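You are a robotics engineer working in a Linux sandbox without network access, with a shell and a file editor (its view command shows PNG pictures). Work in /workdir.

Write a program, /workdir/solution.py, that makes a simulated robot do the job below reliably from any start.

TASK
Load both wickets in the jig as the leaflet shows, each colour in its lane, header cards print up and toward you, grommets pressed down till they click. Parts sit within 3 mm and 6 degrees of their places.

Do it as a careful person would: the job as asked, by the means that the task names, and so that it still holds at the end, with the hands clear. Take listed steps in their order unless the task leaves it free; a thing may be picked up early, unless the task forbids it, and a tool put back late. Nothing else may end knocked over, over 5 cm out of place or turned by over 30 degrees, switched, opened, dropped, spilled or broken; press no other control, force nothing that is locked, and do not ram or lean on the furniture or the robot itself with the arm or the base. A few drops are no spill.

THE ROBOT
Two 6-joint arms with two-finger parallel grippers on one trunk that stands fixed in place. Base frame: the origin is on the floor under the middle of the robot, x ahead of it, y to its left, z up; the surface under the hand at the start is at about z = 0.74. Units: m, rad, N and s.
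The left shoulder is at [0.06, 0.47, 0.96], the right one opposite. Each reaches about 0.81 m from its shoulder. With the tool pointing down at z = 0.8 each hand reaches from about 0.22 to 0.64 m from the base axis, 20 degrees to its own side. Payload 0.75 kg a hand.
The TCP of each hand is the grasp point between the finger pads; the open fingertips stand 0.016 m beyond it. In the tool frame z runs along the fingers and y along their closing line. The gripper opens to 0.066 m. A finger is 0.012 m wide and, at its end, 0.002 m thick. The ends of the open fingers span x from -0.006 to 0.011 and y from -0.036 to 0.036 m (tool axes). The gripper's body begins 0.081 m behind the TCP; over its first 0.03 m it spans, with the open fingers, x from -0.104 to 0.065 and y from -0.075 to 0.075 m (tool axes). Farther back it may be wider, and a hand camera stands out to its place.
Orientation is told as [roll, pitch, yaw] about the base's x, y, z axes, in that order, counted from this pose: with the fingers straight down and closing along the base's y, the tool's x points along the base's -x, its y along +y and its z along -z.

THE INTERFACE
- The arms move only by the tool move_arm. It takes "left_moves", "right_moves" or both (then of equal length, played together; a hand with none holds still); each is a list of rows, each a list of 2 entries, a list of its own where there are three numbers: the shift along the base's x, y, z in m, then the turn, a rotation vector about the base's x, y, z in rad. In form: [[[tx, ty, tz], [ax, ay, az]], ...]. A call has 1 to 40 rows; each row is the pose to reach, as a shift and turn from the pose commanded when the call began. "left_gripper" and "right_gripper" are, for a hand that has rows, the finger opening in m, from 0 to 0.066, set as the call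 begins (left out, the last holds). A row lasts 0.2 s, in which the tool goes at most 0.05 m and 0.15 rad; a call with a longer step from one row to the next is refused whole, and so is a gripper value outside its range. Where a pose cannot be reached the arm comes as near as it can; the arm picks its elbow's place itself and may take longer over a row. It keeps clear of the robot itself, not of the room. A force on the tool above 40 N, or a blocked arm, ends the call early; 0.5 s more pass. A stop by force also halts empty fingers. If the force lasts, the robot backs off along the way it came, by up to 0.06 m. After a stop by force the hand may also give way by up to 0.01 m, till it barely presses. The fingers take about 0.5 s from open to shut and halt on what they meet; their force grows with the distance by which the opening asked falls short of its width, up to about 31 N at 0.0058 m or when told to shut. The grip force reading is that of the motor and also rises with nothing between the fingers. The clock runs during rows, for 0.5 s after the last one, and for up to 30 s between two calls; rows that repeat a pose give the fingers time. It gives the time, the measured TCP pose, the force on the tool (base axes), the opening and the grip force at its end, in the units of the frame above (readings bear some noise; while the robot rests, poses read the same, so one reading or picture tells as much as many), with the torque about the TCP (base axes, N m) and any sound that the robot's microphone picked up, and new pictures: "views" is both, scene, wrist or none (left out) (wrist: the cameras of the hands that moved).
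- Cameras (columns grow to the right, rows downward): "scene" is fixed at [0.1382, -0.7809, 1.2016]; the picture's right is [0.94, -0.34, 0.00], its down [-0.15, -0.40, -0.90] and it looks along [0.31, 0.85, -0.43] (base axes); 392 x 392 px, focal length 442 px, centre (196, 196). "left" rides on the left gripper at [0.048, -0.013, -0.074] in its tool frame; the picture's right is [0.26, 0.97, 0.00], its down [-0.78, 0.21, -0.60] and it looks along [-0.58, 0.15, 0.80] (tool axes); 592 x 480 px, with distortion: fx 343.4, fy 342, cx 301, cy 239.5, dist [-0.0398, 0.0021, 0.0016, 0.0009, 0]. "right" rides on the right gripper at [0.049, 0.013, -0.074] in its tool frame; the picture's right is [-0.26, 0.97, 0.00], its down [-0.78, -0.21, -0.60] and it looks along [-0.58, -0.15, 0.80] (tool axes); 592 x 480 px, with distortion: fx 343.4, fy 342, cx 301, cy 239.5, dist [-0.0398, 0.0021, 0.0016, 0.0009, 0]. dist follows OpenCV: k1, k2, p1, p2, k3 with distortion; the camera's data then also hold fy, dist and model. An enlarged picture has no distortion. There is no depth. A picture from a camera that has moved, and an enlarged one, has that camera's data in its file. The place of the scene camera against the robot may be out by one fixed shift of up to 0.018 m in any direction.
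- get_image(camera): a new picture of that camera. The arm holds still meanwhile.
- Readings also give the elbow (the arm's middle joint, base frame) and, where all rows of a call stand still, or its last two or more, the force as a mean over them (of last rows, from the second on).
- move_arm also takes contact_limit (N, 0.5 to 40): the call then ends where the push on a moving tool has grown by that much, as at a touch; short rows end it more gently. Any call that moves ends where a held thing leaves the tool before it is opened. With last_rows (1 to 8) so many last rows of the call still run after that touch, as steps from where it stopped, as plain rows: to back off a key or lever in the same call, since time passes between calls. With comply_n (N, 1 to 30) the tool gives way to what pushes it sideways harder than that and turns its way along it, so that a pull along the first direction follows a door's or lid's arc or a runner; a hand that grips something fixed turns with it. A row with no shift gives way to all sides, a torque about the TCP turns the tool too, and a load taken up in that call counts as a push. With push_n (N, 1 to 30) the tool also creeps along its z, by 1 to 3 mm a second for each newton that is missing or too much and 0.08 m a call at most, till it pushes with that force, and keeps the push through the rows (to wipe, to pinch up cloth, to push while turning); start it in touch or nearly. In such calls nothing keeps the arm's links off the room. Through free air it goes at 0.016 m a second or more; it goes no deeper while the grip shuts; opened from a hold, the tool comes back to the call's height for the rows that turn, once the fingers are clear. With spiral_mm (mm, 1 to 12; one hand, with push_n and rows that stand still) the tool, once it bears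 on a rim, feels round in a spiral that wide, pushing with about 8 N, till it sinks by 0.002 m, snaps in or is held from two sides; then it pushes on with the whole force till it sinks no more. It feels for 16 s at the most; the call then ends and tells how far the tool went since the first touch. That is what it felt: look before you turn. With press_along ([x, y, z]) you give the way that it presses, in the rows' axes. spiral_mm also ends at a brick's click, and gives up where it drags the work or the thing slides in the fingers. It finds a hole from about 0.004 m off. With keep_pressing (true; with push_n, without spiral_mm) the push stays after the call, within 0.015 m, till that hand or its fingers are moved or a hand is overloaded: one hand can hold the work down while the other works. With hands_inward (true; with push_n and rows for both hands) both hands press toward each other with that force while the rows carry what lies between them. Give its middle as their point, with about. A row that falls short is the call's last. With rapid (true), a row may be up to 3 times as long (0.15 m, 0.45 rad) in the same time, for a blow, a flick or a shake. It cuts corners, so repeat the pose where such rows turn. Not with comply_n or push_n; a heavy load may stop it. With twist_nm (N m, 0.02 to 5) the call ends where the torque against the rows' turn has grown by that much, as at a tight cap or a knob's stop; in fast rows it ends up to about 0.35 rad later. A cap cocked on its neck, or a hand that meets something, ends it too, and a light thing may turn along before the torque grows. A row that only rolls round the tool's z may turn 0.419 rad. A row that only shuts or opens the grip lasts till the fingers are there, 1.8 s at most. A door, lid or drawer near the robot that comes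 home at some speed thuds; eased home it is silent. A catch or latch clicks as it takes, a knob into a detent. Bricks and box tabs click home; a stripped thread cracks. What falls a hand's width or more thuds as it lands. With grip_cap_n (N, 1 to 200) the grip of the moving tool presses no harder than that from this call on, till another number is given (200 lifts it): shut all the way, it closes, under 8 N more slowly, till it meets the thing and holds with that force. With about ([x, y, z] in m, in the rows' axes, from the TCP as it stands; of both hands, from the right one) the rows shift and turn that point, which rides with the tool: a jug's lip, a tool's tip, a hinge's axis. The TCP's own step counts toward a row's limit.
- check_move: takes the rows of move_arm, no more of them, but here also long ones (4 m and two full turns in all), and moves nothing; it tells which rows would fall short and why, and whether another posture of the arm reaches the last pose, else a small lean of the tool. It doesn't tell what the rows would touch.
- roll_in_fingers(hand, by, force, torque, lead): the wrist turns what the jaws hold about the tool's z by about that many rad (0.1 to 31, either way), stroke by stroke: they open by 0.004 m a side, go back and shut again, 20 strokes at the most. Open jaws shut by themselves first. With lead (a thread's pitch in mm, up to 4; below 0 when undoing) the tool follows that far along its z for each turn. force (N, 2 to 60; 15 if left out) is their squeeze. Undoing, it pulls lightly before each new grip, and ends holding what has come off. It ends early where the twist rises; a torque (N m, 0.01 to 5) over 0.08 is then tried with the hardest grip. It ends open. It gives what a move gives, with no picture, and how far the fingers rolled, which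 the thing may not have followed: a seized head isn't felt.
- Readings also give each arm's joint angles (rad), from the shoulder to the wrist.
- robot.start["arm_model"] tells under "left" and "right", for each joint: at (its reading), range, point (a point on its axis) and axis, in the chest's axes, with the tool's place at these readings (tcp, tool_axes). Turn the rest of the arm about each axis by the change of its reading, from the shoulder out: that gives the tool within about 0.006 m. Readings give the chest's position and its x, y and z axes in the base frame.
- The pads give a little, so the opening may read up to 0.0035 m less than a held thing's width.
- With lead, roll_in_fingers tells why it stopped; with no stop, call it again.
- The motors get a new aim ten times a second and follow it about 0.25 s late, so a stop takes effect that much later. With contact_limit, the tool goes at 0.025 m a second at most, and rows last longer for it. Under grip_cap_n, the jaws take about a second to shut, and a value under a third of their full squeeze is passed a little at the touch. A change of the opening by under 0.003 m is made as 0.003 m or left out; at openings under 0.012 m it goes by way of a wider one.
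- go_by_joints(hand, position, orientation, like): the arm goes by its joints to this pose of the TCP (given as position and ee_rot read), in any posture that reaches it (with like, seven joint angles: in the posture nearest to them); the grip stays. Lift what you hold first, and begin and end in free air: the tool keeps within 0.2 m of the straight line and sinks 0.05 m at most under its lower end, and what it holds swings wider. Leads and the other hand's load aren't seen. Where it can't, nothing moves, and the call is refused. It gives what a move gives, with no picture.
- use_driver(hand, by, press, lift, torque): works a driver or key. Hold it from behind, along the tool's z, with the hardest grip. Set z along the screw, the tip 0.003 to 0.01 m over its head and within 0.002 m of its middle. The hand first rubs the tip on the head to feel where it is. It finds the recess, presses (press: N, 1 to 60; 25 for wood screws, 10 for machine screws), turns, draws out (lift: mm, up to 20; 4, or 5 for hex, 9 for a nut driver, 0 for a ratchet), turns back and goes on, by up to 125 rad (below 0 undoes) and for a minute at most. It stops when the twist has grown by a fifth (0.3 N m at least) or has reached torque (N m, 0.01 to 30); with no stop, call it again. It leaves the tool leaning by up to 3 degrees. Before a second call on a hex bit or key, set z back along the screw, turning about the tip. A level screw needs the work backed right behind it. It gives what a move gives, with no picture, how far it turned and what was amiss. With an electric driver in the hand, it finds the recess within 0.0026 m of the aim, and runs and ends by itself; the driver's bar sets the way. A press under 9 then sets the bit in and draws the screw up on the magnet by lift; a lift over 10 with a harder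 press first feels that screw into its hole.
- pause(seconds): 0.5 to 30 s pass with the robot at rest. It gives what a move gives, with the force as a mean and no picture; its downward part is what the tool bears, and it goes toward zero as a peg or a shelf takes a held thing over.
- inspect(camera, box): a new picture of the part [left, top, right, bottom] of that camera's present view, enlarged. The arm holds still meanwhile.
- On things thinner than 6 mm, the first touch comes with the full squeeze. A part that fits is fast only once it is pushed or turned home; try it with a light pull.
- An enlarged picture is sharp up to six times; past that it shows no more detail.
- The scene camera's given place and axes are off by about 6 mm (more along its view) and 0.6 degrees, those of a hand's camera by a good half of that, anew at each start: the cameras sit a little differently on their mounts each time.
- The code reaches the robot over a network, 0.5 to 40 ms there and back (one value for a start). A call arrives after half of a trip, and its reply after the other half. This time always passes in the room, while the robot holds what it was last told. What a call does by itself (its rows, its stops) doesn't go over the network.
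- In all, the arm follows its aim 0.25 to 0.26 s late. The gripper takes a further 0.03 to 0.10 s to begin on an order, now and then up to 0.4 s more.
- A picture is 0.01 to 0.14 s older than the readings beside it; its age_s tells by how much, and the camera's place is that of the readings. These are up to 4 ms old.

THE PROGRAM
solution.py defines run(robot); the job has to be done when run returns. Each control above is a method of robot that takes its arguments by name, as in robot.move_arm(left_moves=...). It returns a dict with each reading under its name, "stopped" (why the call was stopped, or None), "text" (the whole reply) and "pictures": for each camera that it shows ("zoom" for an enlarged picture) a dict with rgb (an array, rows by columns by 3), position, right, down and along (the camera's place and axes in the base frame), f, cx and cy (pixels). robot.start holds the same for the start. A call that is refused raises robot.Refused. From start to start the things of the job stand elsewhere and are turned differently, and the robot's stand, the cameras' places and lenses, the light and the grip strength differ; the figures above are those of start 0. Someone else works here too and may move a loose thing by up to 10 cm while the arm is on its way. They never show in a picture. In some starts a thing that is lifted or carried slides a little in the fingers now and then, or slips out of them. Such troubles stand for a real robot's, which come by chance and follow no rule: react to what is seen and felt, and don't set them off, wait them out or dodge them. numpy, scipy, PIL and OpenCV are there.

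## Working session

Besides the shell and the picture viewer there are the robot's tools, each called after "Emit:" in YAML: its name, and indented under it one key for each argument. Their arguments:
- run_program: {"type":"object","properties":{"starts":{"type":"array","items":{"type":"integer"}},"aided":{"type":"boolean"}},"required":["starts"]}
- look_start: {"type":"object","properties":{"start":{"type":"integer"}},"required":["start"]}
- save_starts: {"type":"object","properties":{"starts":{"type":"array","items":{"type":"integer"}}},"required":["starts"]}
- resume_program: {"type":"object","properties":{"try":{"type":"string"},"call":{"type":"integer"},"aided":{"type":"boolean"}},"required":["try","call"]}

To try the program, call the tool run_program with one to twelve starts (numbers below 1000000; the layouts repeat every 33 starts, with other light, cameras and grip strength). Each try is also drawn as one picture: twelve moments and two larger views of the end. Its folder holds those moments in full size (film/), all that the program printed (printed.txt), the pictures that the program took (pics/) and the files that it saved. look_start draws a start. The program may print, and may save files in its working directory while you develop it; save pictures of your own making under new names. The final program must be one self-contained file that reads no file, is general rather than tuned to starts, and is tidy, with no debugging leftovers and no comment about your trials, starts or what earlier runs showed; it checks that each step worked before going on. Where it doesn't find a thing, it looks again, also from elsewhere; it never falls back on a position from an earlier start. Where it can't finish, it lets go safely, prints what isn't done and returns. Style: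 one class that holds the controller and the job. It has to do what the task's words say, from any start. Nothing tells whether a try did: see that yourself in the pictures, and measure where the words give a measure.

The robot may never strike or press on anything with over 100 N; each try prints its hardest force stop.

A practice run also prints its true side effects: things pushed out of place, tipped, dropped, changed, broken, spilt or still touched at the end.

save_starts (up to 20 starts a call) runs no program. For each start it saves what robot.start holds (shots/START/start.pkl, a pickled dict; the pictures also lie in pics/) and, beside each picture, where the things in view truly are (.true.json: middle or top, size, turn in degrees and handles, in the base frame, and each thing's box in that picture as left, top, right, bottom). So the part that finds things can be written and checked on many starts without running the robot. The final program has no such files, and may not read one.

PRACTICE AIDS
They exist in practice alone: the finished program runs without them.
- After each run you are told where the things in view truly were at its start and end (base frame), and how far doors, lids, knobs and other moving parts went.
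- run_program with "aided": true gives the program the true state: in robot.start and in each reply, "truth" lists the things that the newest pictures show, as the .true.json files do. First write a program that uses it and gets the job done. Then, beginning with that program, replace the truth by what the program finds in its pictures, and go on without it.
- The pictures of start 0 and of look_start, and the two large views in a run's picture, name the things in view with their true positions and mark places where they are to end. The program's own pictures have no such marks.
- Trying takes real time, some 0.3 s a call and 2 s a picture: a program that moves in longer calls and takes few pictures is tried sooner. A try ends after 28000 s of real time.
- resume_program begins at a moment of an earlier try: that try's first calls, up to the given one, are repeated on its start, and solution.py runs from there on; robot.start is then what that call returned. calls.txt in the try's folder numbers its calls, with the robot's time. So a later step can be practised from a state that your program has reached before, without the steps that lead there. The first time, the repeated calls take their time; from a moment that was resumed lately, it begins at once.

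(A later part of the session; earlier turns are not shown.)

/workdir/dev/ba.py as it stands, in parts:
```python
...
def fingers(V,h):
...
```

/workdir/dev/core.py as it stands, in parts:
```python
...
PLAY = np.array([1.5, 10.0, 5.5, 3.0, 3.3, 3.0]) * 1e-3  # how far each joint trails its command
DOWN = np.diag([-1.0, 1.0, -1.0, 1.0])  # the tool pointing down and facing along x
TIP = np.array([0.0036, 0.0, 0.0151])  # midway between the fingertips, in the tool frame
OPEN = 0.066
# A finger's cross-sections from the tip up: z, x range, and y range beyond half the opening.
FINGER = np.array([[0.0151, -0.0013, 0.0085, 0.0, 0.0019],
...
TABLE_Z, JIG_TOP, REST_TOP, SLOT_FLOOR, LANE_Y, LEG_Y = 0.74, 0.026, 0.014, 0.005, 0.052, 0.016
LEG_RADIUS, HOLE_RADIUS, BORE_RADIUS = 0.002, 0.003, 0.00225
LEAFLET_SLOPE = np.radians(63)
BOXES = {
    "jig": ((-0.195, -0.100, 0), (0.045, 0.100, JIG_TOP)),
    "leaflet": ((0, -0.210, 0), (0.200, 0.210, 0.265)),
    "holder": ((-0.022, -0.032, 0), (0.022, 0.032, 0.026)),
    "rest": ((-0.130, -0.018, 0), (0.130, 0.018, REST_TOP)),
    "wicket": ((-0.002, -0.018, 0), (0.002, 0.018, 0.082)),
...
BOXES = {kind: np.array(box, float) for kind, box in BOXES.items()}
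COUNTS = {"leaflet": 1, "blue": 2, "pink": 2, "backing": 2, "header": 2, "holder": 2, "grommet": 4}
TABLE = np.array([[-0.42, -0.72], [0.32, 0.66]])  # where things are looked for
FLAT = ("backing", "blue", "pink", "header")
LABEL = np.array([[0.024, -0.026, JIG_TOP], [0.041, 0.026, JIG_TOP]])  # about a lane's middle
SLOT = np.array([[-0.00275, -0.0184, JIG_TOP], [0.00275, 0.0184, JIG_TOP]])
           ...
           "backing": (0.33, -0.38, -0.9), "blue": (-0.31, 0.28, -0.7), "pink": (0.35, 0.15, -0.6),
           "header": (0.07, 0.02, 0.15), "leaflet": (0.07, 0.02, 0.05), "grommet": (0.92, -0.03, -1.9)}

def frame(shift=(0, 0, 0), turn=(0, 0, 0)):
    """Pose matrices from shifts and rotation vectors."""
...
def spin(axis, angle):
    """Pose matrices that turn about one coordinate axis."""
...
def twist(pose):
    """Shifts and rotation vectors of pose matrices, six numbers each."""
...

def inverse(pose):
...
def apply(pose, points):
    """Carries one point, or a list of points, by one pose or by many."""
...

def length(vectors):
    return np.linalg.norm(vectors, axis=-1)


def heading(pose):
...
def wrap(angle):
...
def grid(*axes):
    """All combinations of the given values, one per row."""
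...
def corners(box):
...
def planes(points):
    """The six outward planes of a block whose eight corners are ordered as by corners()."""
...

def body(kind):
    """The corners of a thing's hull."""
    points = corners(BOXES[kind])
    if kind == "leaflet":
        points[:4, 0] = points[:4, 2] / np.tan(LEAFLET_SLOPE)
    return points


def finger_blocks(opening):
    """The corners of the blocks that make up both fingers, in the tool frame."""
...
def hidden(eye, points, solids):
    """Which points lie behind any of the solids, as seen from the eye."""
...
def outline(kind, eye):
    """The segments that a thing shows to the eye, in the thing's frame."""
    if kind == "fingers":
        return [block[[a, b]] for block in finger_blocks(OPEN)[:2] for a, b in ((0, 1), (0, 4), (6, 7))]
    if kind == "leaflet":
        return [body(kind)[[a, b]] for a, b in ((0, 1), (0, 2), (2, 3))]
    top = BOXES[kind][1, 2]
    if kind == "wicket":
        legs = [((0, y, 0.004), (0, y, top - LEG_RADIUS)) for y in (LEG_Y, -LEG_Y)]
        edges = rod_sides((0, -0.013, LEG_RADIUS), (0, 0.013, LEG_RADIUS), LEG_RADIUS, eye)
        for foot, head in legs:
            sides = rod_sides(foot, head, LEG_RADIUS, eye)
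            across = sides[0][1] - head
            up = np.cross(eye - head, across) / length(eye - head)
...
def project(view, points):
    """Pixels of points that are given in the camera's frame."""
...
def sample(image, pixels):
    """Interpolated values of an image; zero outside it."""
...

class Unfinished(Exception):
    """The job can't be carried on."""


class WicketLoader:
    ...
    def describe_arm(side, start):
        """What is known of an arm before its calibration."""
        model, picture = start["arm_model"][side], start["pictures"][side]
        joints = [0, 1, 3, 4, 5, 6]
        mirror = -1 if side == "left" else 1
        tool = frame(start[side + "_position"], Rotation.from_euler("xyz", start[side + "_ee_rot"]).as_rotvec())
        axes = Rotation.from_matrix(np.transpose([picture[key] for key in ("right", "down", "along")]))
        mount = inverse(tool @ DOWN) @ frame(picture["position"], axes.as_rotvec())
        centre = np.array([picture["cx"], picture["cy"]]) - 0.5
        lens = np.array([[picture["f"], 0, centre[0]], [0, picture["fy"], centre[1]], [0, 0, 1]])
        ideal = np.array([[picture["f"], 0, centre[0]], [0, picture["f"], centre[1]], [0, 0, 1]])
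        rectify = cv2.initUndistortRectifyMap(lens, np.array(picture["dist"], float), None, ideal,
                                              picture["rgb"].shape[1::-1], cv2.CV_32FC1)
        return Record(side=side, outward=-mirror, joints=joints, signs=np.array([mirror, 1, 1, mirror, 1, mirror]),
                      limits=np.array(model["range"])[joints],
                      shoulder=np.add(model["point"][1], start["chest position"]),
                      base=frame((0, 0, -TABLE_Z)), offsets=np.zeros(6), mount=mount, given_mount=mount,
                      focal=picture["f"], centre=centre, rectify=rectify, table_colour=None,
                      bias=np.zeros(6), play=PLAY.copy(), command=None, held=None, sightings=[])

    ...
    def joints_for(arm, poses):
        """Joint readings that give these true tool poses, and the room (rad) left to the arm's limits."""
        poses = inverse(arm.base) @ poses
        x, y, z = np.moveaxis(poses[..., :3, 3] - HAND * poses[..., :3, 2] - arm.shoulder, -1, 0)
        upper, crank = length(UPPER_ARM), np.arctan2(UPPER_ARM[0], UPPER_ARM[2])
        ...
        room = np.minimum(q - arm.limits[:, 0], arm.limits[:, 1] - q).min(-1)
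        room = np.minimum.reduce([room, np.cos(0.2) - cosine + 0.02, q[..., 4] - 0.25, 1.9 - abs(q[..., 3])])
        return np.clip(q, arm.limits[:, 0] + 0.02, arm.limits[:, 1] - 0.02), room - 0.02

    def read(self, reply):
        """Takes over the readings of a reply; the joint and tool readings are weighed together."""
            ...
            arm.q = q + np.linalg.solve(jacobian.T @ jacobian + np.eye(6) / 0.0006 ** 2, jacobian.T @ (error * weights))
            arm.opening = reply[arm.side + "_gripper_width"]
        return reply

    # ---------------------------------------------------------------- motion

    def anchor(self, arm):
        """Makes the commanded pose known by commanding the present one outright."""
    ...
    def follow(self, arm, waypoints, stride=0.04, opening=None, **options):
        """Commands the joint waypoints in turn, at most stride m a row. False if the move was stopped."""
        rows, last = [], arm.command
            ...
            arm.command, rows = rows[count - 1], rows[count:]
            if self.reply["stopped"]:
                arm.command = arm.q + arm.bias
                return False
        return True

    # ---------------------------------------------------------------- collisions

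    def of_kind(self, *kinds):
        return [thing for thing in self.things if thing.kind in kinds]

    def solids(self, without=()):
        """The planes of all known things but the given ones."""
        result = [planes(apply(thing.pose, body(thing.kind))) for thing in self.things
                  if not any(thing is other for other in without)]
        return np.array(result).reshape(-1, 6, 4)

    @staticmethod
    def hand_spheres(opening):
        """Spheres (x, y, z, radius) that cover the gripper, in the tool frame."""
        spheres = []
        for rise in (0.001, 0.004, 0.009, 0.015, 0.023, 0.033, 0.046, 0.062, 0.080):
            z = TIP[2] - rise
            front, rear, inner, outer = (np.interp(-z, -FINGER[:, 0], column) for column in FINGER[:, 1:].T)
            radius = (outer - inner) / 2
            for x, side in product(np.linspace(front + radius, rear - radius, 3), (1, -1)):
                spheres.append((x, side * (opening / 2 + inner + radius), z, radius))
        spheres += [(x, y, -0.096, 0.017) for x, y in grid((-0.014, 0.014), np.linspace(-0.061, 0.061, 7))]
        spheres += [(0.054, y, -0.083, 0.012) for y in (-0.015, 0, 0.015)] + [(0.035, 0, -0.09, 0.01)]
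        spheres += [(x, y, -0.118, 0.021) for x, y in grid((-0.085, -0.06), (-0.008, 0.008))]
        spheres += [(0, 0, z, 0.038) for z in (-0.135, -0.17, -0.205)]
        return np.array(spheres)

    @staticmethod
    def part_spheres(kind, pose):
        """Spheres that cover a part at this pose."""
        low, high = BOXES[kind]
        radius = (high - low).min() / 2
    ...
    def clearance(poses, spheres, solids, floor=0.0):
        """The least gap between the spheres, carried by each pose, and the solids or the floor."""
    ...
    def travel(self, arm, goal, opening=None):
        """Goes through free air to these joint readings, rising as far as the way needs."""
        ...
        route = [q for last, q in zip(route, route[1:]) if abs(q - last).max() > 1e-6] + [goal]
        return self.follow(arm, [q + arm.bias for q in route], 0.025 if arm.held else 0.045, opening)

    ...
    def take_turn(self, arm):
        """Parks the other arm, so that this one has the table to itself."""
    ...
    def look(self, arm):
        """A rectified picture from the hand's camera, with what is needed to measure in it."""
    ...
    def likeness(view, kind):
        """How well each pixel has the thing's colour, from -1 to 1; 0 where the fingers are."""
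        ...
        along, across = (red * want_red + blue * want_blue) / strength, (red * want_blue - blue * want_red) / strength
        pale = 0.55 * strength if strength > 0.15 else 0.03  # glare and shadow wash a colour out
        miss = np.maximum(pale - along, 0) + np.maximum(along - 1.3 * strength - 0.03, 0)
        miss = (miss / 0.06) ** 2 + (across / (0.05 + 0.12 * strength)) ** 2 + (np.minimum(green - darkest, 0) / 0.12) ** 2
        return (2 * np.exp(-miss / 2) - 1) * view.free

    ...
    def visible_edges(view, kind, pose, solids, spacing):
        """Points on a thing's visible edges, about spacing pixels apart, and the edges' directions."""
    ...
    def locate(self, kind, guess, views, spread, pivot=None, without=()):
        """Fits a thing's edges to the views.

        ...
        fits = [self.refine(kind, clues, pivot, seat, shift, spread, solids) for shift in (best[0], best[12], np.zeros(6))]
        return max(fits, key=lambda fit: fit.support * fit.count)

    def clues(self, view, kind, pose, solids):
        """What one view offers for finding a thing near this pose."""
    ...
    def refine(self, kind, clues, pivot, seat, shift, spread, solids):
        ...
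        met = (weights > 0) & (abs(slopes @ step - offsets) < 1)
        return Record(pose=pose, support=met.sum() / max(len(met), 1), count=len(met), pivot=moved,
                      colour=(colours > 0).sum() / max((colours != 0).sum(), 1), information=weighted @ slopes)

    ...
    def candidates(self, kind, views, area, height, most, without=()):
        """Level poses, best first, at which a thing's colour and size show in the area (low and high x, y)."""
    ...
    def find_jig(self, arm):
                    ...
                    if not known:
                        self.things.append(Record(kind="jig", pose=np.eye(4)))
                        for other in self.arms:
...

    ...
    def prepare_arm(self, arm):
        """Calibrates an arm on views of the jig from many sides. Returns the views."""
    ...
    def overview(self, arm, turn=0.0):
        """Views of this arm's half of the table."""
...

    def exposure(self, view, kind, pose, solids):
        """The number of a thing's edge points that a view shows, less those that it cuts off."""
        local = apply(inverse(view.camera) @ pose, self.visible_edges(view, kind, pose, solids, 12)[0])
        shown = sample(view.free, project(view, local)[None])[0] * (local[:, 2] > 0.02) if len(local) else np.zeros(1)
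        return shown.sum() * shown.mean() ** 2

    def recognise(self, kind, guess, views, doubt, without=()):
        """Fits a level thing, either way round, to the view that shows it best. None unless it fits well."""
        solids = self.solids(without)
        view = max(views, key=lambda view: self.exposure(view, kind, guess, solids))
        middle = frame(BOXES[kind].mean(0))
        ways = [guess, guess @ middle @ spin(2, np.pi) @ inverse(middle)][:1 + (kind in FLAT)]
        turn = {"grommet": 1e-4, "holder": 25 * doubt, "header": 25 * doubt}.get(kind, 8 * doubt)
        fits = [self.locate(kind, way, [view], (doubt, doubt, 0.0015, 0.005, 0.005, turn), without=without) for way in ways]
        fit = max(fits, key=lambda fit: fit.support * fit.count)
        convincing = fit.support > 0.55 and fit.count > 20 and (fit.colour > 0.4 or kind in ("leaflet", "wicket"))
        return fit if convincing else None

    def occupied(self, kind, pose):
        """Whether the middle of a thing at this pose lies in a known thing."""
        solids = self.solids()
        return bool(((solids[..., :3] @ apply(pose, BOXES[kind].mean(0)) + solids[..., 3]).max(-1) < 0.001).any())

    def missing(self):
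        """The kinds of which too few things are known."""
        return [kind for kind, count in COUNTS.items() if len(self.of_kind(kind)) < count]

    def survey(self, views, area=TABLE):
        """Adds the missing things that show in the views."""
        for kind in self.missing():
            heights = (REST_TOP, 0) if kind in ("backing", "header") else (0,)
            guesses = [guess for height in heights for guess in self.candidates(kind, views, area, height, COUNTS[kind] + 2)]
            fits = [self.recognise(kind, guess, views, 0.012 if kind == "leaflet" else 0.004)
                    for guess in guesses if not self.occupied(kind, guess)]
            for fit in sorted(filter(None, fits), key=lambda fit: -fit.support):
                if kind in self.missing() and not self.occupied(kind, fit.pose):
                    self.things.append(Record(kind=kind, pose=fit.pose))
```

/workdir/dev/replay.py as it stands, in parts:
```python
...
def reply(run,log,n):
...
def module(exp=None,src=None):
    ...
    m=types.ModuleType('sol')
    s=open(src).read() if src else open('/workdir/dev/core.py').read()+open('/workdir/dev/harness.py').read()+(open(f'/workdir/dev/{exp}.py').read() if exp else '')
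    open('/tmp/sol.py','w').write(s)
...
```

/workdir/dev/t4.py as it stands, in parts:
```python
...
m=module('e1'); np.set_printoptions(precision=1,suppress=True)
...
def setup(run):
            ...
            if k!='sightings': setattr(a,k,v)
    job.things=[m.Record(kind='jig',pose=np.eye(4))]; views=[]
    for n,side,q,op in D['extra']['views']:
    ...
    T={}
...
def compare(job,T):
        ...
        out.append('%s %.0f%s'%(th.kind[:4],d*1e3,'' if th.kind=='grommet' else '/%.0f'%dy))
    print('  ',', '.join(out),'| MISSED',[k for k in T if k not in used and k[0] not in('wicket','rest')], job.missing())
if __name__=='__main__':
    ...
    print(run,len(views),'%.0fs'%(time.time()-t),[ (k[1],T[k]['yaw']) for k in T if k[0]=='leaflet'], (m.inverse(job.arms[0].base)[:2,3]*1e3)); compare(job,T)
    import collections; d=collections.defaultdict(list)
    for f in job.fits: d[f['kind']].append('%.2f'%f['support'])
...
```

```bash
cd /workdir && python - <<'E'
s=open('dev/core.py').read()
a=s.index('        pale = 0.55 * strength if'); b=s.index('        return (2 * np.exp(-miss / 2) - 1) * view.free')
s=s[:a]+'''        glare = np.clip((view.image.min(-1) - 190) / 50, 0, 1) * (kind in WADS)
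        miss = np.maximum(0.55 * strength * (1 - glare) - along, 0) + np.maximum(along - 1.3 * strength - 0.05, 0)
        miss = (miss / 0.06) ** 2 + (across / max(0.05 + 0.12 * strength, 0.1 * (darkest > 0), 0.06) / (1 + glare)) ** 2
        miss += (np.minimum(green - darkest, 0) / 0.1) ** 2
'''.replace('max(0.05 + 0.12 * strength, 0.1 * (darkest > 0), 0.06)','(0.1 if darkest > 0 else 0.05 + 0.12 * strength)')+s[b:]
s=s.replace('"header": (0.07, 0.02, 0.15), "leaflet": (0.07, 0.02, 0.05)','"header": (0.06, 0.04, 0.2), "leaflet": (0.06, 0.04, 0.05)')
s=s.replace('FLAT = ("backing", "blue", "pink", "header")','WADS, CARDS = ("blue", "pink"), ("backing", "header")\nFLAT = WADS + CARDS')
s=s.replace('''TABLE = np.array([[-0.42, -0.72], [0.32, 0.66]])  # where things are looked for
''','''TABLE = np.array([[-0.42, -0.72], [0.32, 0.66]])  # where things are looked for
BEHIND_JIG = np.array([[0.06, -0.25], [0.32, 0.25]])  # where the leaflet's foot is looked for
''')
a=s.index('    def exposure(')
s=s[:a]+'''    def exposure(self, view, kind, pose, solids):
        """How well a view shows a thing: the nearer and the more complete, the better."""
        points = self.visible_edges(view, kind, pose, solids[:0], 12)[0]
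        local = apply(inverse(view.camera) @ pose, points)
        shown = sample(view.free, project(view, local)[None])[0] * (local[:, 2] > 0.02)
        return np.mean(shown * ~hidden(view.camera[:3, 3], apply(pose, points), solids)) ** 3 / length(local).mean()

    def recognise(self, kind, guess, views, doubt, without=()):
        """Fits a level thing, either way round, to the views that show it best. None unless it fits well."""
        solids = self.solids(without)
        views = sorted(views, key=lambda view: -self.exposure(view, kind, guess, solids))
        middle = frame(BOXES[kind].mean(0))
        ways = [guess, guess @ middle @ spin(2, np.pi) @ inverse(middle)][:1 + (kind in FLAT)]
        turn = {"grommet": 1e-4, "holder": 25 * doubt, "header": 25 * doubt}.get(kind, 8 * doubt)
        fits = []
        for view in views[:3]:
            fits += [self.locate(kind, way, [view], (doubt, doubt, 0.0015, 0.005, 0.005, turn), without=without)
                     for way in ways]
            fits = [fit for fit in fits if fit.support > 0.6 and fit.count > 20 and fit.colour > 0.4]
            if any(fit.support > 0.88 for fit in fits):
                break
        return max(fits, key=lambda fit: fit.support, default=None)

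    def taken(self, kind, pose):
        """Whether a thing at this pose would lie over, under or in a known thing other than a support."""
        middle = apply(pose, BOXES[kind].mean(0))
        for thing in self.things:
            spot, (low, high) = apply(inverse(thing.pose), middle), BOXES[thing.kind]
            if (spot > low).all() and (spot < high).all():
                return True
            if thing.kind == kind and not thing.placed and (spot > low)[:2].all() and (spot < high)[:2].all():
                return True
        return False

    def add(self, kind, pose):
        """Notes a thing."""
        self.things.append(Record(kind=kind, pose=pose, placed=False))
        return self.things[-1]

    def missing(self):
        """The kinds of which too few things are known."""
        return [kind for kind, count in COUNTS.items() if len(self.of_kind(kind)) < count]

    def survey(self, views, area=TABLE):
        """Adds the missing things that show in the views."""
        for kind in self.missing():
            leaflet = kind == "leaflet"
            guesses = [guess for height in ((REST_TOP, 0) if kind in CARDS else (0,))
                       for guess in self.candidates(kind, views, BEHIND_JIG if leaflet else area, height, COUNTS[kind] + 2)
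                       if not self.taken(kind, guess) and (not leaflet or abs(heading(guess)) < 0.6)]
            fits = [self.recognise(kind, guess, views, 0.012 if leaflet else 0.004) for guess in guesses]
            for fit in sorted(filter(None, fits), key=lambda fit: -fit.support):
                if kind in self.missing() and not self.taken(kind, fit.pose):
                    self.add(kind, fit.pose)
'''
s=s.replace('self.things.append(Record(kind="jig", pose=np.eye(4)))','self.add("jig", np.eye(4))')
s=s.replace("colour=(colours > 0).sum() / max((colours != 0).sum(), 1), information","colour=np.mean(colours[colours != 0] > 0) if colours.any() else 1.0, information")
open('dev/core.py','w').write(s)
s=open('dev/t4.py').read()
s=s.replace("job.things=[m.Record(kind='jig',pose=np.eye(4))]","job.add('jig',np.eye(4))").replace("if k not in used and k[0] not in('wicket','rest')","if k not in used and k[0] in m.COUNTS")
s=s[:s.index("    import collections")]+"    print('   sup',*['%.2f'%max(f['support'] for f in job.fits if f['pose'] is th.pose) for th in job.things[1:]])\n"
open('dev/t4.py','w').write(s)
E
python dev/t4.py 3 4 16 2 9 32
```

```text
014_start3 30 16s [((0.733, 0.172, 0.873), -96.0)] [483.3 145.2]
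   leaf 19/-1, blue 6/179, blue 7/-0, pink 3/-1, pink 5/-1, back 23/-1, back 8/-1, head 8/-1, head 9/-1, hold 8/-0, hold 5/-0, grom 8, grom 4, grom 7, grom 7 | MISSED [] []
   sup 0.90 0.98 0.98 0.99 0.88 1.00 0.99 0.99 0.89 0.99 0.90 0.96 0.92 0.88 0.77
014_start4 30 16s [((0.725, -0.068, 0.873), -82.0)] [ 472.  -106.2]
   leaf 9/-1, blue 6/-1, blue 8/-1, pink 14/-1, pink 11/-1, back 13/-1, back 6/-1, head 8/-1, head 14/-1, hold 12/-1, hold 9/-1, grom 11, grom 9, grom 13, grom 9 | MISSED [] []
   sup 1.00 0.99 0.91 0.92 0.91 1.00 1.00 1.00 1.00 1.00 0.97 0.96 0.94 0.94 0.92
014_start16 30 17s [((0.801, 0.006, 0.873), -86.0)] [524.3  -4.4]
   leaf 7/-1, blue 4/-1, blue 5/-0, pink 8/-1, pink 10/-1, back 10/-1, back 4/-1, head 11/-1, head 8/-1, hold 5/-1, hold 9/-0, grom 12, grom 12, grom 9, grom 8 | MISSED [] []
   sup 1.00 0.99 0.91 1.00 0.90 1.00 0.92 1.00 0.89 0.96 0.96 0.96 0.96 0.94 0.77
014_start2 30 15s [((0.752, 0.153, 0.873), -88.0)] [474.   98.4]
   leaf 14/-0, blue 4/-0, blue 6/-1, pink 7/-1, pink 7/-0, back 3/-0, back 20/-1, head 8/-0, head 4/-0, hold 5/-0, hold 7/-0, grom 8, grom 5, grom 7, grom 5 | MISSED [] []
   sup 0.94 1.00 1.00 1.00 0.89 1.00 1.00 1.00 1.00 0.99 0.94 0.98 0.96 0.96 0.96
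014_start9 30 17s [((0.8, -0.133, 0.873), -91.0)] [544.3 -45.5]
   leaf 24/1, blue 15/-0, blue 13/0, pink 17/1, pink 15/-0, back 19/1, back 13/0, head 19/1, head 14/-0, hold 17/1, hold 13/1, grom 18, grom 15, grom 17, grom 14 | MISSED [] []
   sup 1.00 0.99 0.88 0.95 0.91 1.00 0.99 1.00 0.94 1.00 0.97 0.98 0.96 0.85 0.76
014_start32 30 14s [((0.776, 0.126, 0.873), -84.0)] [530.8 151. ]
   leaf 9/0, blue 1/-0, blue 1/0, pink 1/0, pink 2/0, back 2/-0, back 1/-0, head 2/-1, head 2/-0, hold 1/-0, hold 2/-0, grom 2, grom 1, grom 1, grom 1 | MISSED [] []
   sup 0.96 1.00 0.95 1.00 0.93 1.00 0.99 1.00 0.99 0.96 0.95 0.96 0.90 0.75 0.68
```

```bash
cd /workdir && python - <<'E'
s=open('dev/core.py').read()
a=s.index('        fits = []\n        for view in views[:3]'); b=s.index('    def taken(')
s=s[:a]+'''        fits = [self.locate(kind, way, views, (doubt, doubt, 0.0015, 0.005, 0.005, turn), without=without) for way in ways]
        fit = max(fits, key=lambda fit: fit.merit)
        return fit if fit.support > 0.5 and fit.count > 20 and fit.colour > 0.4 else None

'''+s[b:]
s=s.replace("views = sorted(views, key=lambda view: -self.exposure(view, kind, guess, solids))","views = sorted(views, key=lambda view: -self.exposure(view, kind, guess, solids))[:3]")
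s=s.replace("return Record(pose=pose, support=met.sum() / max(len(met), 1), count=len(met), pivot=moved,","return Record(pose=pose, support=met.sum() / max(len(met), 1), count=len(met), merit=2 * met.sum() - len(met), pivot=moved,")
s=s.replace("return max(fits, key=lambda fit: fit.support * fit.count)\n\n    def clues","return max(fits, key=lambda fit: fit.merit)\n\n    def clues")
s=s.replace("key=lambda fit: -fit.support):","key=lambda fit: -fit.merit):")
open('dev/core.py','w').write(s)
E
python dev/t4.py 3 4 16 2 9 32 | cut -c1-230
```

```text
014_start3 30 17s [((0.733, 0.172, 0.873), -96.0)] [483.3 145.2]
   leaf 25/-1, blue 6/-1, blue 7/-0, pink 3/-1, pink 3/-1, back 7/-1, back 8/-1, head 9/-1, head 8/-1, hold 8/-0, hold 6/-0, grom 4, grom 8, grom 7, grom 7 | MISSED [] []
   sup 0.78 0.91 0.91 0.93 0.70 0.92 0.84 0.82 0.67 0.92 0.82 0.90 0.88 0.81 0.79
014_start4 30 18s [((0.725, -0.068, 0.873), -82.0)] [ 472.  -106.2]
   leaf 11/-1, blue 7/-1, blue 6/-1, pink 11/-1, pink 14/-1, back 13/-1, back 6/-1, head 14/-1, head 8/-1, hold 12/-1, hold 9/-1, grom 9, grom 13, grom 11, grom 8 | MISSED [] []
   sup 0.87 0.88 0.98 0.85 0.81 0.96 0.95 0.93 0.92 0.89 0.92 0.94 0.92 0.88 0.85
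014_start16 30 19s [((0.801, 0.006, 0.873), -86.0)] [524.3  -4.4]
   leaf 7/-1, blue 5/-1, blue 5/-0, pink 8/-1, pink 9/-1, back 4/-1, back 10/-1, head 11/-1, head 6/-0, hold 5/-1, hold 9/-0, grom 8, grom 12, grom 11, grom 8 | MISSED [] []
   sup 0.88 0.97 0.82 0.97 0.83 0.90 0.92 0.91 0.86 0.96 0.94 0.88 0.82 0.79 0.71
014_start2 30 18s [((0.752, 0.153, 0.873), -88.0)] [474.   98.4]
   leaf 5/-0, blue 6/-1, blue 5/-0, pink 7/0, pink 7/-1, back 4/-0, back 8/-0, head 7/-0, head 4/-0, hold 5/-0, hold 7/-0, grom 8, grom 7, grom 5, grom 5 | MISSED [] []
   sup 0.91 0.95 0.99 0.86 0.96 0.96 0.99 0.92 0.94 1.00 0.94 0.93 0.93 0.89 0.80
014_start9 30 20s [((0.8, -0.133, 0.873), -91.0)] [544.3 -45.5]
   leaf 23/0, blue 14/0, blue 14/-0, pink 17/1, pink 16/0, back 18/1, back 13/0, head 19/1, head 13/-0, hold 17/1, hold 14/1, grom 18, grom 15, grom 17, grom 14 | MISSED [] []
   sup 0.95 0.80 0.95 0.86 0.82 0.96 0.85 0.95 0.86 0.91 0.83 0.93 0.85 0.80 0.69
014_start32 30 18s [((0.776, 0.126, 0.873), -84.0)] [530.8 151. ]
   leaf 8/-0, blue 2/0, blue 1/-0, pink 2/0, pink 1/0, back 1/-0, back 2/-0, head 1/-0, head 2/-0, hold 2/-0, hold 1/-0, grom 2, grom 2, grom 1, grom 1 | MISSED [] []
   sup 0.83 0.96 1.00 0.85 0.81 0.94 0.95 0.91 0.89 0.96 0.93 0.94 0.88 0.71 0.68
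```

```bash
cd /workdir && python - <<'E'
s=open('dev/core.py').read()
s=s.replace('''def body(kind):
    """The corners of a thing's hull."""
    points = corners(BOXES[kind])
    if kind == "leaflet":
        points[:4, 0] = points[:4, 2] / np.tan(LEAFLET_SLOPE)
    return points
''','''def blocks(kind):
    """The corners of the convex blocks that make up a thing."""
    points = corners(BOXES[kind])
    if kind == "leaflet":
        points[:4, 0] = points[:4, 2] / np.tan(LEAFLET_SLOPE)
    if kind == "wicket":
        return [points * (1, LEG_RADIUS / points[-1, 1], 1) + (0, y, 0) for y in (LEG_Y, -LEG_Y)]
    return [points]
''')
s=s.replace("return [body(kind)[[a, b]] for","return [blocks(kind)[0][[a, b]] for")
s=s.replace('''        result = [planes(apply(thing.pose, body(thing.kind))) for thing in self.things
                  if not any(thing is other for other in without)]''','''        result = [planes(apply(thing.pose, block)) for thing in self.things for block in blocks(thing.kind)
                  if not any(thing is other for other in without)]''')
s=s.replace('''def length(vectors):''','''def raised(pose, height):
    return frame((0, 0, height)) @ pose


def length(vectors):''')
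s=s.replace('''class Unfinished(Exception):
    """The job can't be carried on."""''','''class Trouble(Exception):
    """A step didn't work."""''').replace("Unfinished(","Trouble(")
s=s.replace("bias=np.zeros(6), play=PLAY.copy(), command=None, held=None, sightings=[])","bias=np.zeros(6), play=PLAY.copy(), command=None, held=None, grip=None, sightings=[])")
s=s.replace("q[..., 4] - 0.25, 1.9 - abs(q[..., 3])])","q[..., 4] - 0.25, 1.9 - abs(q[..., 3]),\n                                  3 * (x + arm.shoulder[0] - TRUNK_FRONT)])")
s=s.replace("OPEN = 0.066\n","OPEN, TRUNK_FRONT = 0.066, 0.15\n")
s=s.replace('''            arm.opening = reply[arm.side + "_gripper_width"]
''','''            arm.opening = reply[arm.side + "_gripper_width"]
            if arm.held:
                arm.held.pose = self.tool(arm) @ arm.grip
''')
s=s.replace('''            if self.reply["stopped"]:
                arm.command = arm.q + arm.bias
                return False
        return True
''','''            if self.reply["stopped"]:
                reason = self.reply["stopped"]
                self.anchor(arm)
                raise Trouble(f"the {arm.side} arm was stopped: {reason}")

    def glide(self, arm, pose, stride=0.008, opening=None, free=True):
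        """Moves the tool straight to a pose, each joint led by its play. In free air the play is learnt."""
        start = self.tool(arm)
        step = twist(inverse(start) @ pose)
        count = int(max(length(step[:3]), length(step[3:]) / 5) / stride) + 1
        shares = np.linspace(0, 1, count + 1)[:, None]
        path = self.joints_for(arm, start @ frame(shares * step[:3], shares * step[3:]))[0]
        ways = np.sign(np.diff(path, axis=0)) * (abs(np.diff(path, axis=0)) > 0.0002)
        rows = path[1:] + arm.bias + ways * arm.play
        self.follow(arm, [path[0] + arm.bias + ways[0] * arm.play, *rows, rows[-1], rows[-1], rows[-1], path[-1] + arm.bias],
                    opening=opening)
        if free:
            miss = np.clip(path[-1] - arm.q, -0.01, 0.01) * abs(ways[-1])
            play = np.clip(arm.play + 0.3 * miss * ways[-1] * (length(step[:3]) < 0.004), 0.6 * PLAY, 1.4 * PLAY)
            arm.bias, arm.play = arm.bias + 0.9 * miss - (play - arm.play) * ways[-1], play

    def settle(self, arm, pose, tolerance, point=TIP):
        """Brings the tool to a pose in free air, till a point that rides with it is within the tolerance."""
        for _ in range(12):
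            error = inverse(pose) @ self.tool(arm)
            shift = pose[:3, :3] @ (apply(error, point) - point)
            miss = max(length(shift * (1, 1, 0.4)), 0.04 * length(twist(error)[3:]))
            if miss < tolerance:
                return
            self.glide(arm, pose)
        if miss > 3 * tolerance:
            raise Trouble(f"the {arm.side} arm stays {miss * 1000:.1f} mm off its aim")

    def set_fingers(self, arm, opening, squeeze=200):
        self.follow(arm, [arm.command] * 3, opening=opening, grip_cap_n=squeeze)
''')
s=s.replace('''at most stride m a row. False if the move was stopped."""''','''at most stride m a row."""''')
s=s.replace("        return self.follow(arm, [q + arm.bias for q in route]","        self.follow(arm, [q + arm.bias for q in route]")
s=s.replace('''        spheres += [(x, y, -0.096, 0.017)''','''        spheres += [(x, y, -0.096, 0.020)''').replace("(0.054, y, -0.083, 0.012)","(0.054, y, -0.083, 0.016)").replace("(x, y, -0.118, 0.021)","(x, y, -0.118, 0.025)").replace("(0, 0, z, 0.038)","(0, 0, z, 0.042)")
s+='''
    # ---------------------------------------------------------------- planning

    @staticmethod
    def ways(kind):
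        """The turns under which a part stays the same."""
        return spin(2, np.radians(np.arange(0, 360, {"grommet": 15, "wicket": 180}.get(kind, 360))))

    def holds(self, kind):
        """The ways to hold a part: tool poses in its frame, their costs and the widths between the fingers."""
        leans, around = np.radians(np.arange(-50, 51, 5)), np.radians(np.arange(0, 360, 15))
        if kind == "grommet":
            rows = grid([0], [0], [0.005], around, leans, [0.014], [0])
        elif kind == "wicket":
            rows = np.vstack([grid([0], [0], [0.05, 0.068], [0, np.pi], leans, [0.036], [0]),
                              grid([0], [LEG_Y, -LEG_Y], [0.05, 0.068], around, leans, [0.004], [1.5])])
        else:
            middle = BOXES[kind][:, 0].mean()
            along = [-0.003] if kind == "header" else np.arange(-0.06, 0.061, 0.015)
            rows = grid(middle + np.array(along), [0], [0.004 if kind in WADS else -0.002], [0, np.pi], leans, [0.056], [0])
            rows[:, 2] += 0.005 * abs(np.sin(rows[:, 4]))
            rows[:, 6] = ((rows[:, 0] - middle) / 0.035) ** 2
        yaws, leans, widths, costs = rows[:, 3:].T
        poses = frame(rows[:, :3]) @ spin(2, yaws) @ spin(1, -leans) @ DOWN @ frame(-TIP)
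        own = np.array([planes(block) for block in blocks(kind)])
        usable = self.room_for_hand(poses, widths, own, floor=-1) > 0.001
        return Record(poses=poses[usable], widths=widths[usable], costs=(costs + (leans / 0.4) ** 2)[usable])

    @staticmethod
    def gape(width):
        """The opening with which the fingers pass a part of this width."""
        return min(width + 0.012, OPEN)

    def room_for_hand(self, poses, widths, solids, floor=0.0):
        """The clearance of the hand at each pose, its fingers opened to pass these widths."""
        gaps = np.zeros(len(poses))
        for width in np.unique(widths):
            gaps[widths == width] = self.clearance(poses[widths == width], self.hand_spheres(self.gape(width)), solids, floor)
        return gaps

    def strain(self, arm, kind, poses, holds, solids=None):
        """The cost of each hold (columns) on a part at each pose (rows); infinite where it can't be had."""
        tools = poses[:, None] @ holds.poses
        q, room = self.joints_for(arm, tools)
        costs = np.where(room > 0, 0.02 / (room + 0.02) + 0.05 * q[..., 5] ** 2, np.inf)
        if solids is not None:
            rows, columns = np.nonzero(room > 0)
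            tools, widths = raised(tools[rows, columns], 0.003 * (kind in CARDS)), holds.widths[columns]
            gaps = np.minimum(*(self.room_for_hand(raised(tools, rise), widths, solids) for rise in (0, 0.02)))
            reachable = self.joints_for(arm, raised(tools, 0.06))[1] > 0
            costs[rows, columns] += np.where((gaps > 0) & reachable, 0.0005 / (gaps + 0.0005), np.inf)
        return costs

    def spots(self, thing, solids):
        """Free places on the table or the jig at which a part can be put down."""
        middle = BOXES[thing.kind].mean(0) * (1, 1, 0)
        spots = self.random.uniform((0.2, -0.35, -np.pi), (0.6, 0.45, np.pi), (6000, 3))
        poses = self.arms[0].base @ frame(spots * (1, 1, 0), spots * (0, 0, 1))
        poses = frame(poses[:, :3, 3] * (1, 1, 0), heading(poses)[:, None] * (0, 0, 1)) @ frame(-middle)
        outline = apply(poses, corners(BOXES[thing.kind]))
        on_jig = ((outline > BOXES["jig"][0]) & (outline < BOXES["jig"][1] - (0.06, 0, 0)))[..., :2].all((1, 2))
        poses[on_jig, 2, 3] = JIG_TOP
        poses = poses[apply(inverse(self.arms[0].base), outline)[..., 0].min(1) > TABLE_FRONT]
        spheres = self.part_spheres(thing.kind, frame((0, 0, 0.012)))
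        return poses[self.clearance(poses, spheres, solids) > 0.0115][:1200]

    def plan(self, thing, place):
        """The cheapest way to take a part to its place, straight or by a spot where it is put down first."""
        kind, holds, solids = thing.kind, self.holds(thing.kind), self.solids(without=[thing])
        ways, routes, picks, sets = self.ways(kind), [], {}, {}
        for arm in self.arms:
            ends = self.strain(arm, kind, place.pose @ ways, holds, solids)
            picks[arm.side] = holds.costs + self.strain(arm, kind, thing.pose[None], holds, solids)[0]
            sets[arm.side] = holds.costs + ends.min(0)
            costs = picks[arm.side] + ends
            way, hold = np.unravel_index(costs.argmin(), costs.shape)
            routes.append(Record(cost=costs.min(), arm=arm, hold=hold, way=ways[way], spot=None))
        if kind != "wicket" and min(route.cost for route in routes) > DETOUR + 1:
            spots = self.spots(thing, solids)
            for giver, taker in product(self.arms, repeat=2):
                chosen = spots
                for obstacles in (None, solids):
                    first, second = (self.via(arm, kind, chosen, holds, costs[arm.side], obstacles)
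                                     for arm, costs in ((giver, picks), (taker, sets)))
                    costs = first.min(1) + second.min(1) + length(chosen[:, :3, 3] - thing.pose[:3, 3])
                    best = np.argsort(costs)[:60]
                    chosen = chosen[best]
                routes.append(Record(cost=costs[best[0]] + DETOUR, arm=giver, hold=first[best[0]].argmin(), spot=chosen[0]))
        route = min(routes, key=lambda route: route.cost)
        route.thing, route.width, route.hold = thing, holds.widths[route.hold], holds.poses[route.hold]
        return route

    def via(self, arm, kind, spots, holds, costs, solids):
        """The costs of the holds with the strain at each spot added; only the cheapest holds are tried."""
        tried = np.argsort(costs)[:40]
        total = np.full((len(spots), len(costs)), np.inf)
        some = Record(poses=holds.poses[tried], widths=holds.widths[tried])
        total[:, tried] = costs[tried] + self.strain(arm, kind, spots, some, solids)
        return total

    # ---------------------------------------------------------------- handling

    def go_over(self, arm, pose, opening=None):
        """Travels to a tool pose in free air."""
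        self.take_turn(arm)
        self.travel(arm, self.joints_for(arm, pose)[0], opening)

    def measure(self, thing, view, doubt):
        """Measures a resting thing anew. False if it doesn't show where it was."""
        turn = 1e-4 if thing.kind == "grommet" else doubt / length(BOXES[thing.kind][0, :2])
        tilt = 0.02 if thing.kind == "wicket" else 0.005
        fit = self.locate(thing.kind, thing.pose, [view], (doubt, doubt, 0.0015, tilt, tilt, turn), without=[thing])
        if fit.support < 0.6 or fit.count < 15 or fit.colour < 0.4:
            return False
        thing.pose = fit.pose
        return True

    def pick(self, route):
        """Takes a part up and measures how it sits in the fingers."""
        arm, thing, hold = route.arm, route.thing, route.hold
        clear = BOXES[thing.kind][1, 2] - apply(hold, TIP)[2] + 0.02
        self.go_over(arm, raised(thing.pose @ hold, clear + 0.01), OPEN)
        for doubt in (0.003, 0.001):
            self.settle(arm, raised(thing.pose @ hold, clear), 0.003)
            if not self.measure(thing, self.look(arm), doubt):
                raise Trouble(f"the {thing.kind} isn't where it was")
        pose = thing.pose @ hold
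        self.glide(arm, raised(pose, 0.008), opening=self.gape(route.width))
        self.settle(arm, raised(pose, 0.008), 0.001)
        self.glide(arm, pose, 0.004, free=False)
        self.set_fingers(arm, 0, SQUEEZE.get(thing.kind, 200))
        if not route.width - 0.0045 < arm.opening < route.width + 0.002:
            raise Trouble(f"the fingers missed the {thing.kind}")
        arm.grip = inverse(self.tool(arm)) @ thing.pose
        arm.grip[1, 3] = inverse(hold)[1, 3]
        arm.held = thing
        self.glide(arm, raised(self.tool(arm), 0.035), 0.005)
        self.check_grip(arm, self.look(arm))

    def check_grip(self, arm, view):
        """Measures how the held part sits in the fingers."""
        thing, tool = arm.held, self.tool(arm, view.q)
        fit = self.locate(thing.kind, thing.pose, [view], (0.002, 0.0007, 0.002, 0.015, 0.04, 0.015), tool @ frame(TIP), [thing])
        if fit.support < 0.5:
            raise Trouble(f"the {thing.kind} doesn't show in the fingers")
        thing.pose, arm.grip = fit.pose, inverse(tool) @ fit.pose

    def bring(self, arm, pose, tolerance):
        """Brings the held part to a pose in free air."""
        self.settle(arm, pose @ inverse(arm.grip), tolerance, arm.grip[:3, 3])

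    def lower(self, arm, pose):
        """Sets the held part down at a pose, or as near over it as the fingertips allow."""
        tips = apply(inverse(arm.grip), finger_blocks(arm.opening)[:2].reshape(-1, 3))
        self.glide(arm, raised(pose, max(-tips[:, 2].min(), 0)) @ inverse(arm.grip), 0.004, free=False)

    def let_go(self, arm):
        """Opens the fingers and draws them up clear of the part."""
        arm.held = None
        self.set_fingers(arm, self.gape(arm.opening + 0.002))
        self.glide(arm, raised(self.tool(arm), 0.05), free=False)
        self.set_fingers(arm, OPEN)

    def put_down(self, arm, spot):
        self.go_over(arm, raised(spot, 0.03) @ inverse(arm.grip))
        self.check_grip(arm, self.look(arm))
        self.bring(arm, raised(spot, 0.01), 0.0015)
        self.lower(arm, spot)
        thing = arm.held
        self.let_go(arm)
        thing.pose = spot

    def measure_wicket(self, lane, view):
        """Measures how a wicket stands in its slot, from all views since it was last touched."""
        lane.views.append(view)
        guess = lane.wicket.pose
        fit = self.locate("wicket", guess, lane.views, (0.0007, 0.0005, 0.0007, 0.006, 0.04, 0.02), guess, [lane.wicket])
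        if fit.support > 0.5 and fit.count > 10:
            lane.wicket.pose = fit.pose

    def mouth(self, place, way):
        """The pose at which a part begins to go onto the legs or into the slot."""
        if place.kind == "wicket":
            return raised(place.pose, JIG_TOP - SLOT_FLOOR) @ way
        wicket = place.lane.wicket.pose
        turn = wrap(2 * heading(wicket)) / 2
        leg = (place.pose[1, 3] - place.lane.y) * np.sign(wicket[1, 1])
        return frame(apply(wicket, (0, leg, BOXES["wicket"][1, 2])), (0, 0, turn)) @ way

    def aim(self, arm, place, way):
        """Holds the part where the camera sees it beside its target, measures both, and gives the mouth."""
        kind, mouth = place.kind, self.mouth(place, way)
        ahead = -(mouth @ inverse(arm.grip))[:3, 0] * (1, 1, 0)
        ahead /= length(ahead)
        if kind == "wicket":
            beside = frame(0.008 * ahead + (0, 0, 0.008)) @ mouth
        else:
            height = max(mouth[2, 3] - 0.012 - BOXES[kind][1, 2], place.pose[2, 3] + (0.024 if kind == "grommet" else 0.012))
            beside = frame((0, 0, height - mouth[2, 3]) - (BOXES[kind][1, 0] + 0.014) * ahead) @ mouth
        self.go_over(arm, raised(beside, mouth[2, 3] + 0.02 - beside[2, 3]) @ inverse(arm.grip))
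        self.bring(arm, beside, 0.002)
        view = self.look(arm)
        self.check_grip(arm, view)
        if kind == "wicket":
            fit = self.locate("jig", np.eye(4), [view], (0.001, 0.001, 0.0007, 0.002, 0.002, 0.003), mouth, self.of_kind("jig"))
            return fit.pose @ mouth if fit.support > 0.6 else mouth
        self.measure_wicket(place.lane, view)
        mouth = self.mouth(place, way)
        self.glide(arm, raised(self.tool(arm), mouth[2, 3] + 0.006 - arm.held.pose[2, 3]))
        return mouth

    def insert(self, arm, place, way):
        """Threads the held part into its place and lets go."""
        thing = arm.held
        for _ in range(3):
            mouth = self.aim(arm, place, way)
            self.bring(arm, raised(mouth, 0.004), 0.0004)
            self.glide(arm, raised(mouth, -0.010) @ inverse(arm.grip), 0.002, free=False)
            place.lane.views = []
            self.check_grip(arm, self.look(arm))
            if thing.pose[2, 3] < mouth[2, 3] - 0.006:
                break
            self.glide(arm, raised(self.tool(arm), 0.02), free=False)
        else:
            raise Trouble(f"the {thing.kind} doesn't go in")
        self.lower(arm, place.pose @ way)
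        self.let_go(arm)
        thing.pose, thing.placed, place.thing = place.pose @ way, True, thing
        if thing.kind == "wicket":
            place.lane.wicket = thing
        view = self.look(arm)
        self.measure_wicket(place.lane, view)
        if thing.kind != "wicket":
            self.measure(thing, view, 0.001)

    # ---------------------------------------------------------------- the job

    def read_lanes(self, views):
        """Lays out the places of all parts in the leaflet's order; the labels tell each lane's colour."""
        def blueness(y):
            spots = LABEL[0] + (0, y, 0) + grid(np.linspace(0.1, 0.9, 5), np.linspace(0.1, 0.9, 9), [0]) * (LABEL[1] - LABEL[0])
            return sum(sample(self.likeness(view, "blue") - self.likeness(view, "pink"),
                              project(view, apply(inverse(view.camera), spots))[None]).sum() for view in views)

        blue = max((LANE_Y, -LANE_Y), key=blueness)
        self.lanes = [Record(y=y, colour=colour, wicket=None, views=[]) for y, colour in zip((blue, -blue), WADS)]
        self.places, height = [], SLOT_FLOOR
        for layer in ("wicket", "backing", "wad", "wad", "header", "grommet"):
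            for lane, leg in product(self.lanes, (LEG_Y, -LEG_Y) if layer == "grommet" else (0,)):
                kind = lane.colour if layer == "wad" else layer
                self.places.append(Record(kind=kind, lane=lane, pose=frame((0, lane.y + leg, height)), thing=None))
            height = JIG_TOP if layer == "wicket" else height + BOXES[kind][1, 2]

    def get_ready(self):
        """Calibrates both arms and finds all things."""
        views = []
        for arm in self.arms:
            self.anchor(arm)
        for arm in self.arms:
            views += self.prepare_arm(arm) + self.overview(arm)
        self.read_lanes(views)
        self.survey(views)
        for holder in self.of_kind("holder"):
            self.add("wicket", raised(holder.pose, SLOT_FLOOR))
        for card in self.of_kind("backing"):
            self.add("rest", card.pose @ frame((-0.03, 0, -REST_TOP)))

    def fill(self, place):
        """Gets a part into a place."""
        for _ in range(4):
            routes = [self.plan(thing, place) for thing in self.of_kind(place.kind) if not thing.placed]
            route = min(routes, key=lambda route: route.cost + length(route.thing.pose[:3, 3] - place.pose[:3, 3]))
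            if route.cost == np.inf:
                raise Trouble(f"no {place.kind} can be reached")
            self.pick(route)
            if route.spot is None:
                return self.insert(route.arm, place, route.way)
            self.put_down(route.arm, route.spot)
'''
s=s.replace('''COUNTS = {''','''SQUEEZE = {"backing": 12, "header": 12}  # N; cards are held gently
DETOUR = 2.0  # what it costs to put a part down on its way, against the cost of an awkward hold
TABLE_FRONT = 0.2  # in the base frame
COUNTS = {''')
open('dev/core.py','w').write(s)
E
cat > dev/t7.py <<'E'
from t4 import *
def desc(r):
    h=r.hold; z=h[:3,2]; x=-h[:3,0]; tip=m.apply(h,m.TIP)
    yaw=np.degrees(np.arctan2(-h[0,1],h[1,1])); lean=np.degrees(np.arcsin(x[2]))
    return '%s %s c%.1f y%.0f l%.0f at(%.0f,%.0f,%.0f)%s'%(r.thing.kind[:4],r.arm.side[0],r.cost,yaw,lean,*(tip*1e3),'' if r.spot is None else ' VIA(%.0f,%.0f,%.0f,%.0f)'%(*(r.spot[:3,3]*1e3),np.degrees(m.heading(r.spot))))
def dry(job):
    out=[]
    for place in job.places:
        for k in range(3):
            routes=[job.plan(t,place) for t in job.of_kind(place.kind) if not t.placed]
            r=min(routes,key=lambda r:r.cost+m.length(r.thing.pose[:3,3]-place.pose[:3,3])); out.append(desc(r))
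            if r.spot is None or r.cost==np.inf: break
            r.thing.pose=r.spot
        r.thing.pose=place.pose; r.thing.placed=True
    return out
if __name__=='__main__':
  for s in sys.argv[1:]:
    job,views,T=setup('014_start'+s); job.read_lanes(views); job.survey(views)
    for holder in job.of_kind("holder"): job.add("wicket", m.raised(holder.pose, m.SLOT_FLOOR))
    for card in job.of_kind("backing"): job.add("rest", card.pose @ m.frame((-0.03, 0, -m.REST_TOP)))
    t=time.time(); print(s,job.lanes[0].y,' | '.join(dry(job)),'%.0fs'%(time.time()-t))
  np.set_printoptions(precision=2); print(job.arms[0].limits.T)
E
python dev/t7.py 4 16 32
```

```text
4 0.052 wick r c0.3 y-0 l5 at(0,0,50) | wick r c2.6 y60 l20 at(0,-16,50) | back r c0.6 y-0 l-0 at(-77,0,-2) | back l cinf y-0 l-45 at(-137,0,2) | blue r c0.7 y-0 l5 at(-77,0,4) | pink r c0.3 y-0 l-0 at(-77,0,4) | blue l c1.2 y-0 l15 at(-77,0,5) | pink r c0.5 y-0 l-0 at(-77,0,4) | head r c0.4 y-0 l5 at(-8,0,-2) | head l c3.6 y-0 l-0 at(-8,0,-2) VIA(-180,155,0,15) | head r c0.7 y-0 l5 at(-8,0,-2) | grom r c0.6 y45 l10 at(0,0,5) | grom r c0.4 y15 l5 at(0,0,5) | grom l c2.8 y-30 l-0 at(0,0,5) VIA(-188,144,0,-31) | grom r c0.3 y90 l-0 at(0,0,5) | grom l c2.9 y-30 l-0 at(0,0,5) VIA(-180,137,0,-28) | grom r c0.3 y90 l-0 at(0,0,5) 9s
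16 0.052 wick l c0.9 y-0 l15 at(0,0,50) | wick r c2.5 y60 l20 at(0,-16,50) | back l c0.6 y-0 l-0 at(-77,0,-2) | back r c0.6 y-0 l-0 at(-77,0,-2) | blue l c0.6 y-0 l-0 at(-77,0,4) | pink r c0.4 y-0 l-0 at(-77,0,4) | blue l c0.6 y180 l-0 at(-77,0,4) | pink r c0.4 y-0 l-0 at(-77,0,4) | head l c0.9 y-0 l15 at(-8,0,-1) | head r c0.8 y-0 l15 at(-8,0,-1) | grom l c2.3 y-30 l30 at(0,0,5) | grom r c2.3 y60 l30 at(0,0,5) | grom r c1.0 y60 l15 at(0,0,5) | grom l cinf y-0 l-50 at(0,0,5) 6s
32 0.052 wick l c0.1 y-0 l-0 at(0,0,68) | wick r c4.9 y60 l40 at(0,-16,68) | back l c0.5 y-0 l-0 at(-77,0,-2) | back r c3.7 y-0 l-0 at(-77,0,-2) VIA(-138,-166,0,4) | back l c1.0 y-0 l-0 at(-77,0,-2) | blue l c0.3 y-0 l-0 at(-77,0,4) | pink r c2.9 y-0 l-0 at(-77,0,4) VIA(-107,-174,0,-10) | pink l c0.4 y-0 l-0 at(-77,0,4) | blue l c0.6 y-0 l-0 at(-77,0,4) | pink r c3.2 y-0 l-0 at(-77,0,4) VIA(-160,-222,0,-27) | pink l c0.4 y-0 l-0 at(-77,0,4) | head l c0.2 y-0 l-0 at(-8,0,-2) | head r c3.7 y-0 l-0 at(-8,0,-2) VIA(-174,-151,0,-8) | head l c0.8 y-0 l5 at(-8,0,-2) | grom l c0.3 y-15 l-0 at(0,0,5) | grom l c0.4 y-15 l5 at(0,0,5) | grom r c3.1 y15 l-0 at(0,0,5) VIA(-215,-203,0,41) | grom l c0.5 y-105 l5 at(0,0,5) | grom l cinf y-0 l-50 at(0,0,5) 11s
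[[-3.05 -1.82  0.03 -3.05 -1.83 -3.05]
 [ 3.05  1.22  3.11  3.05  2.2   3.05]]
```

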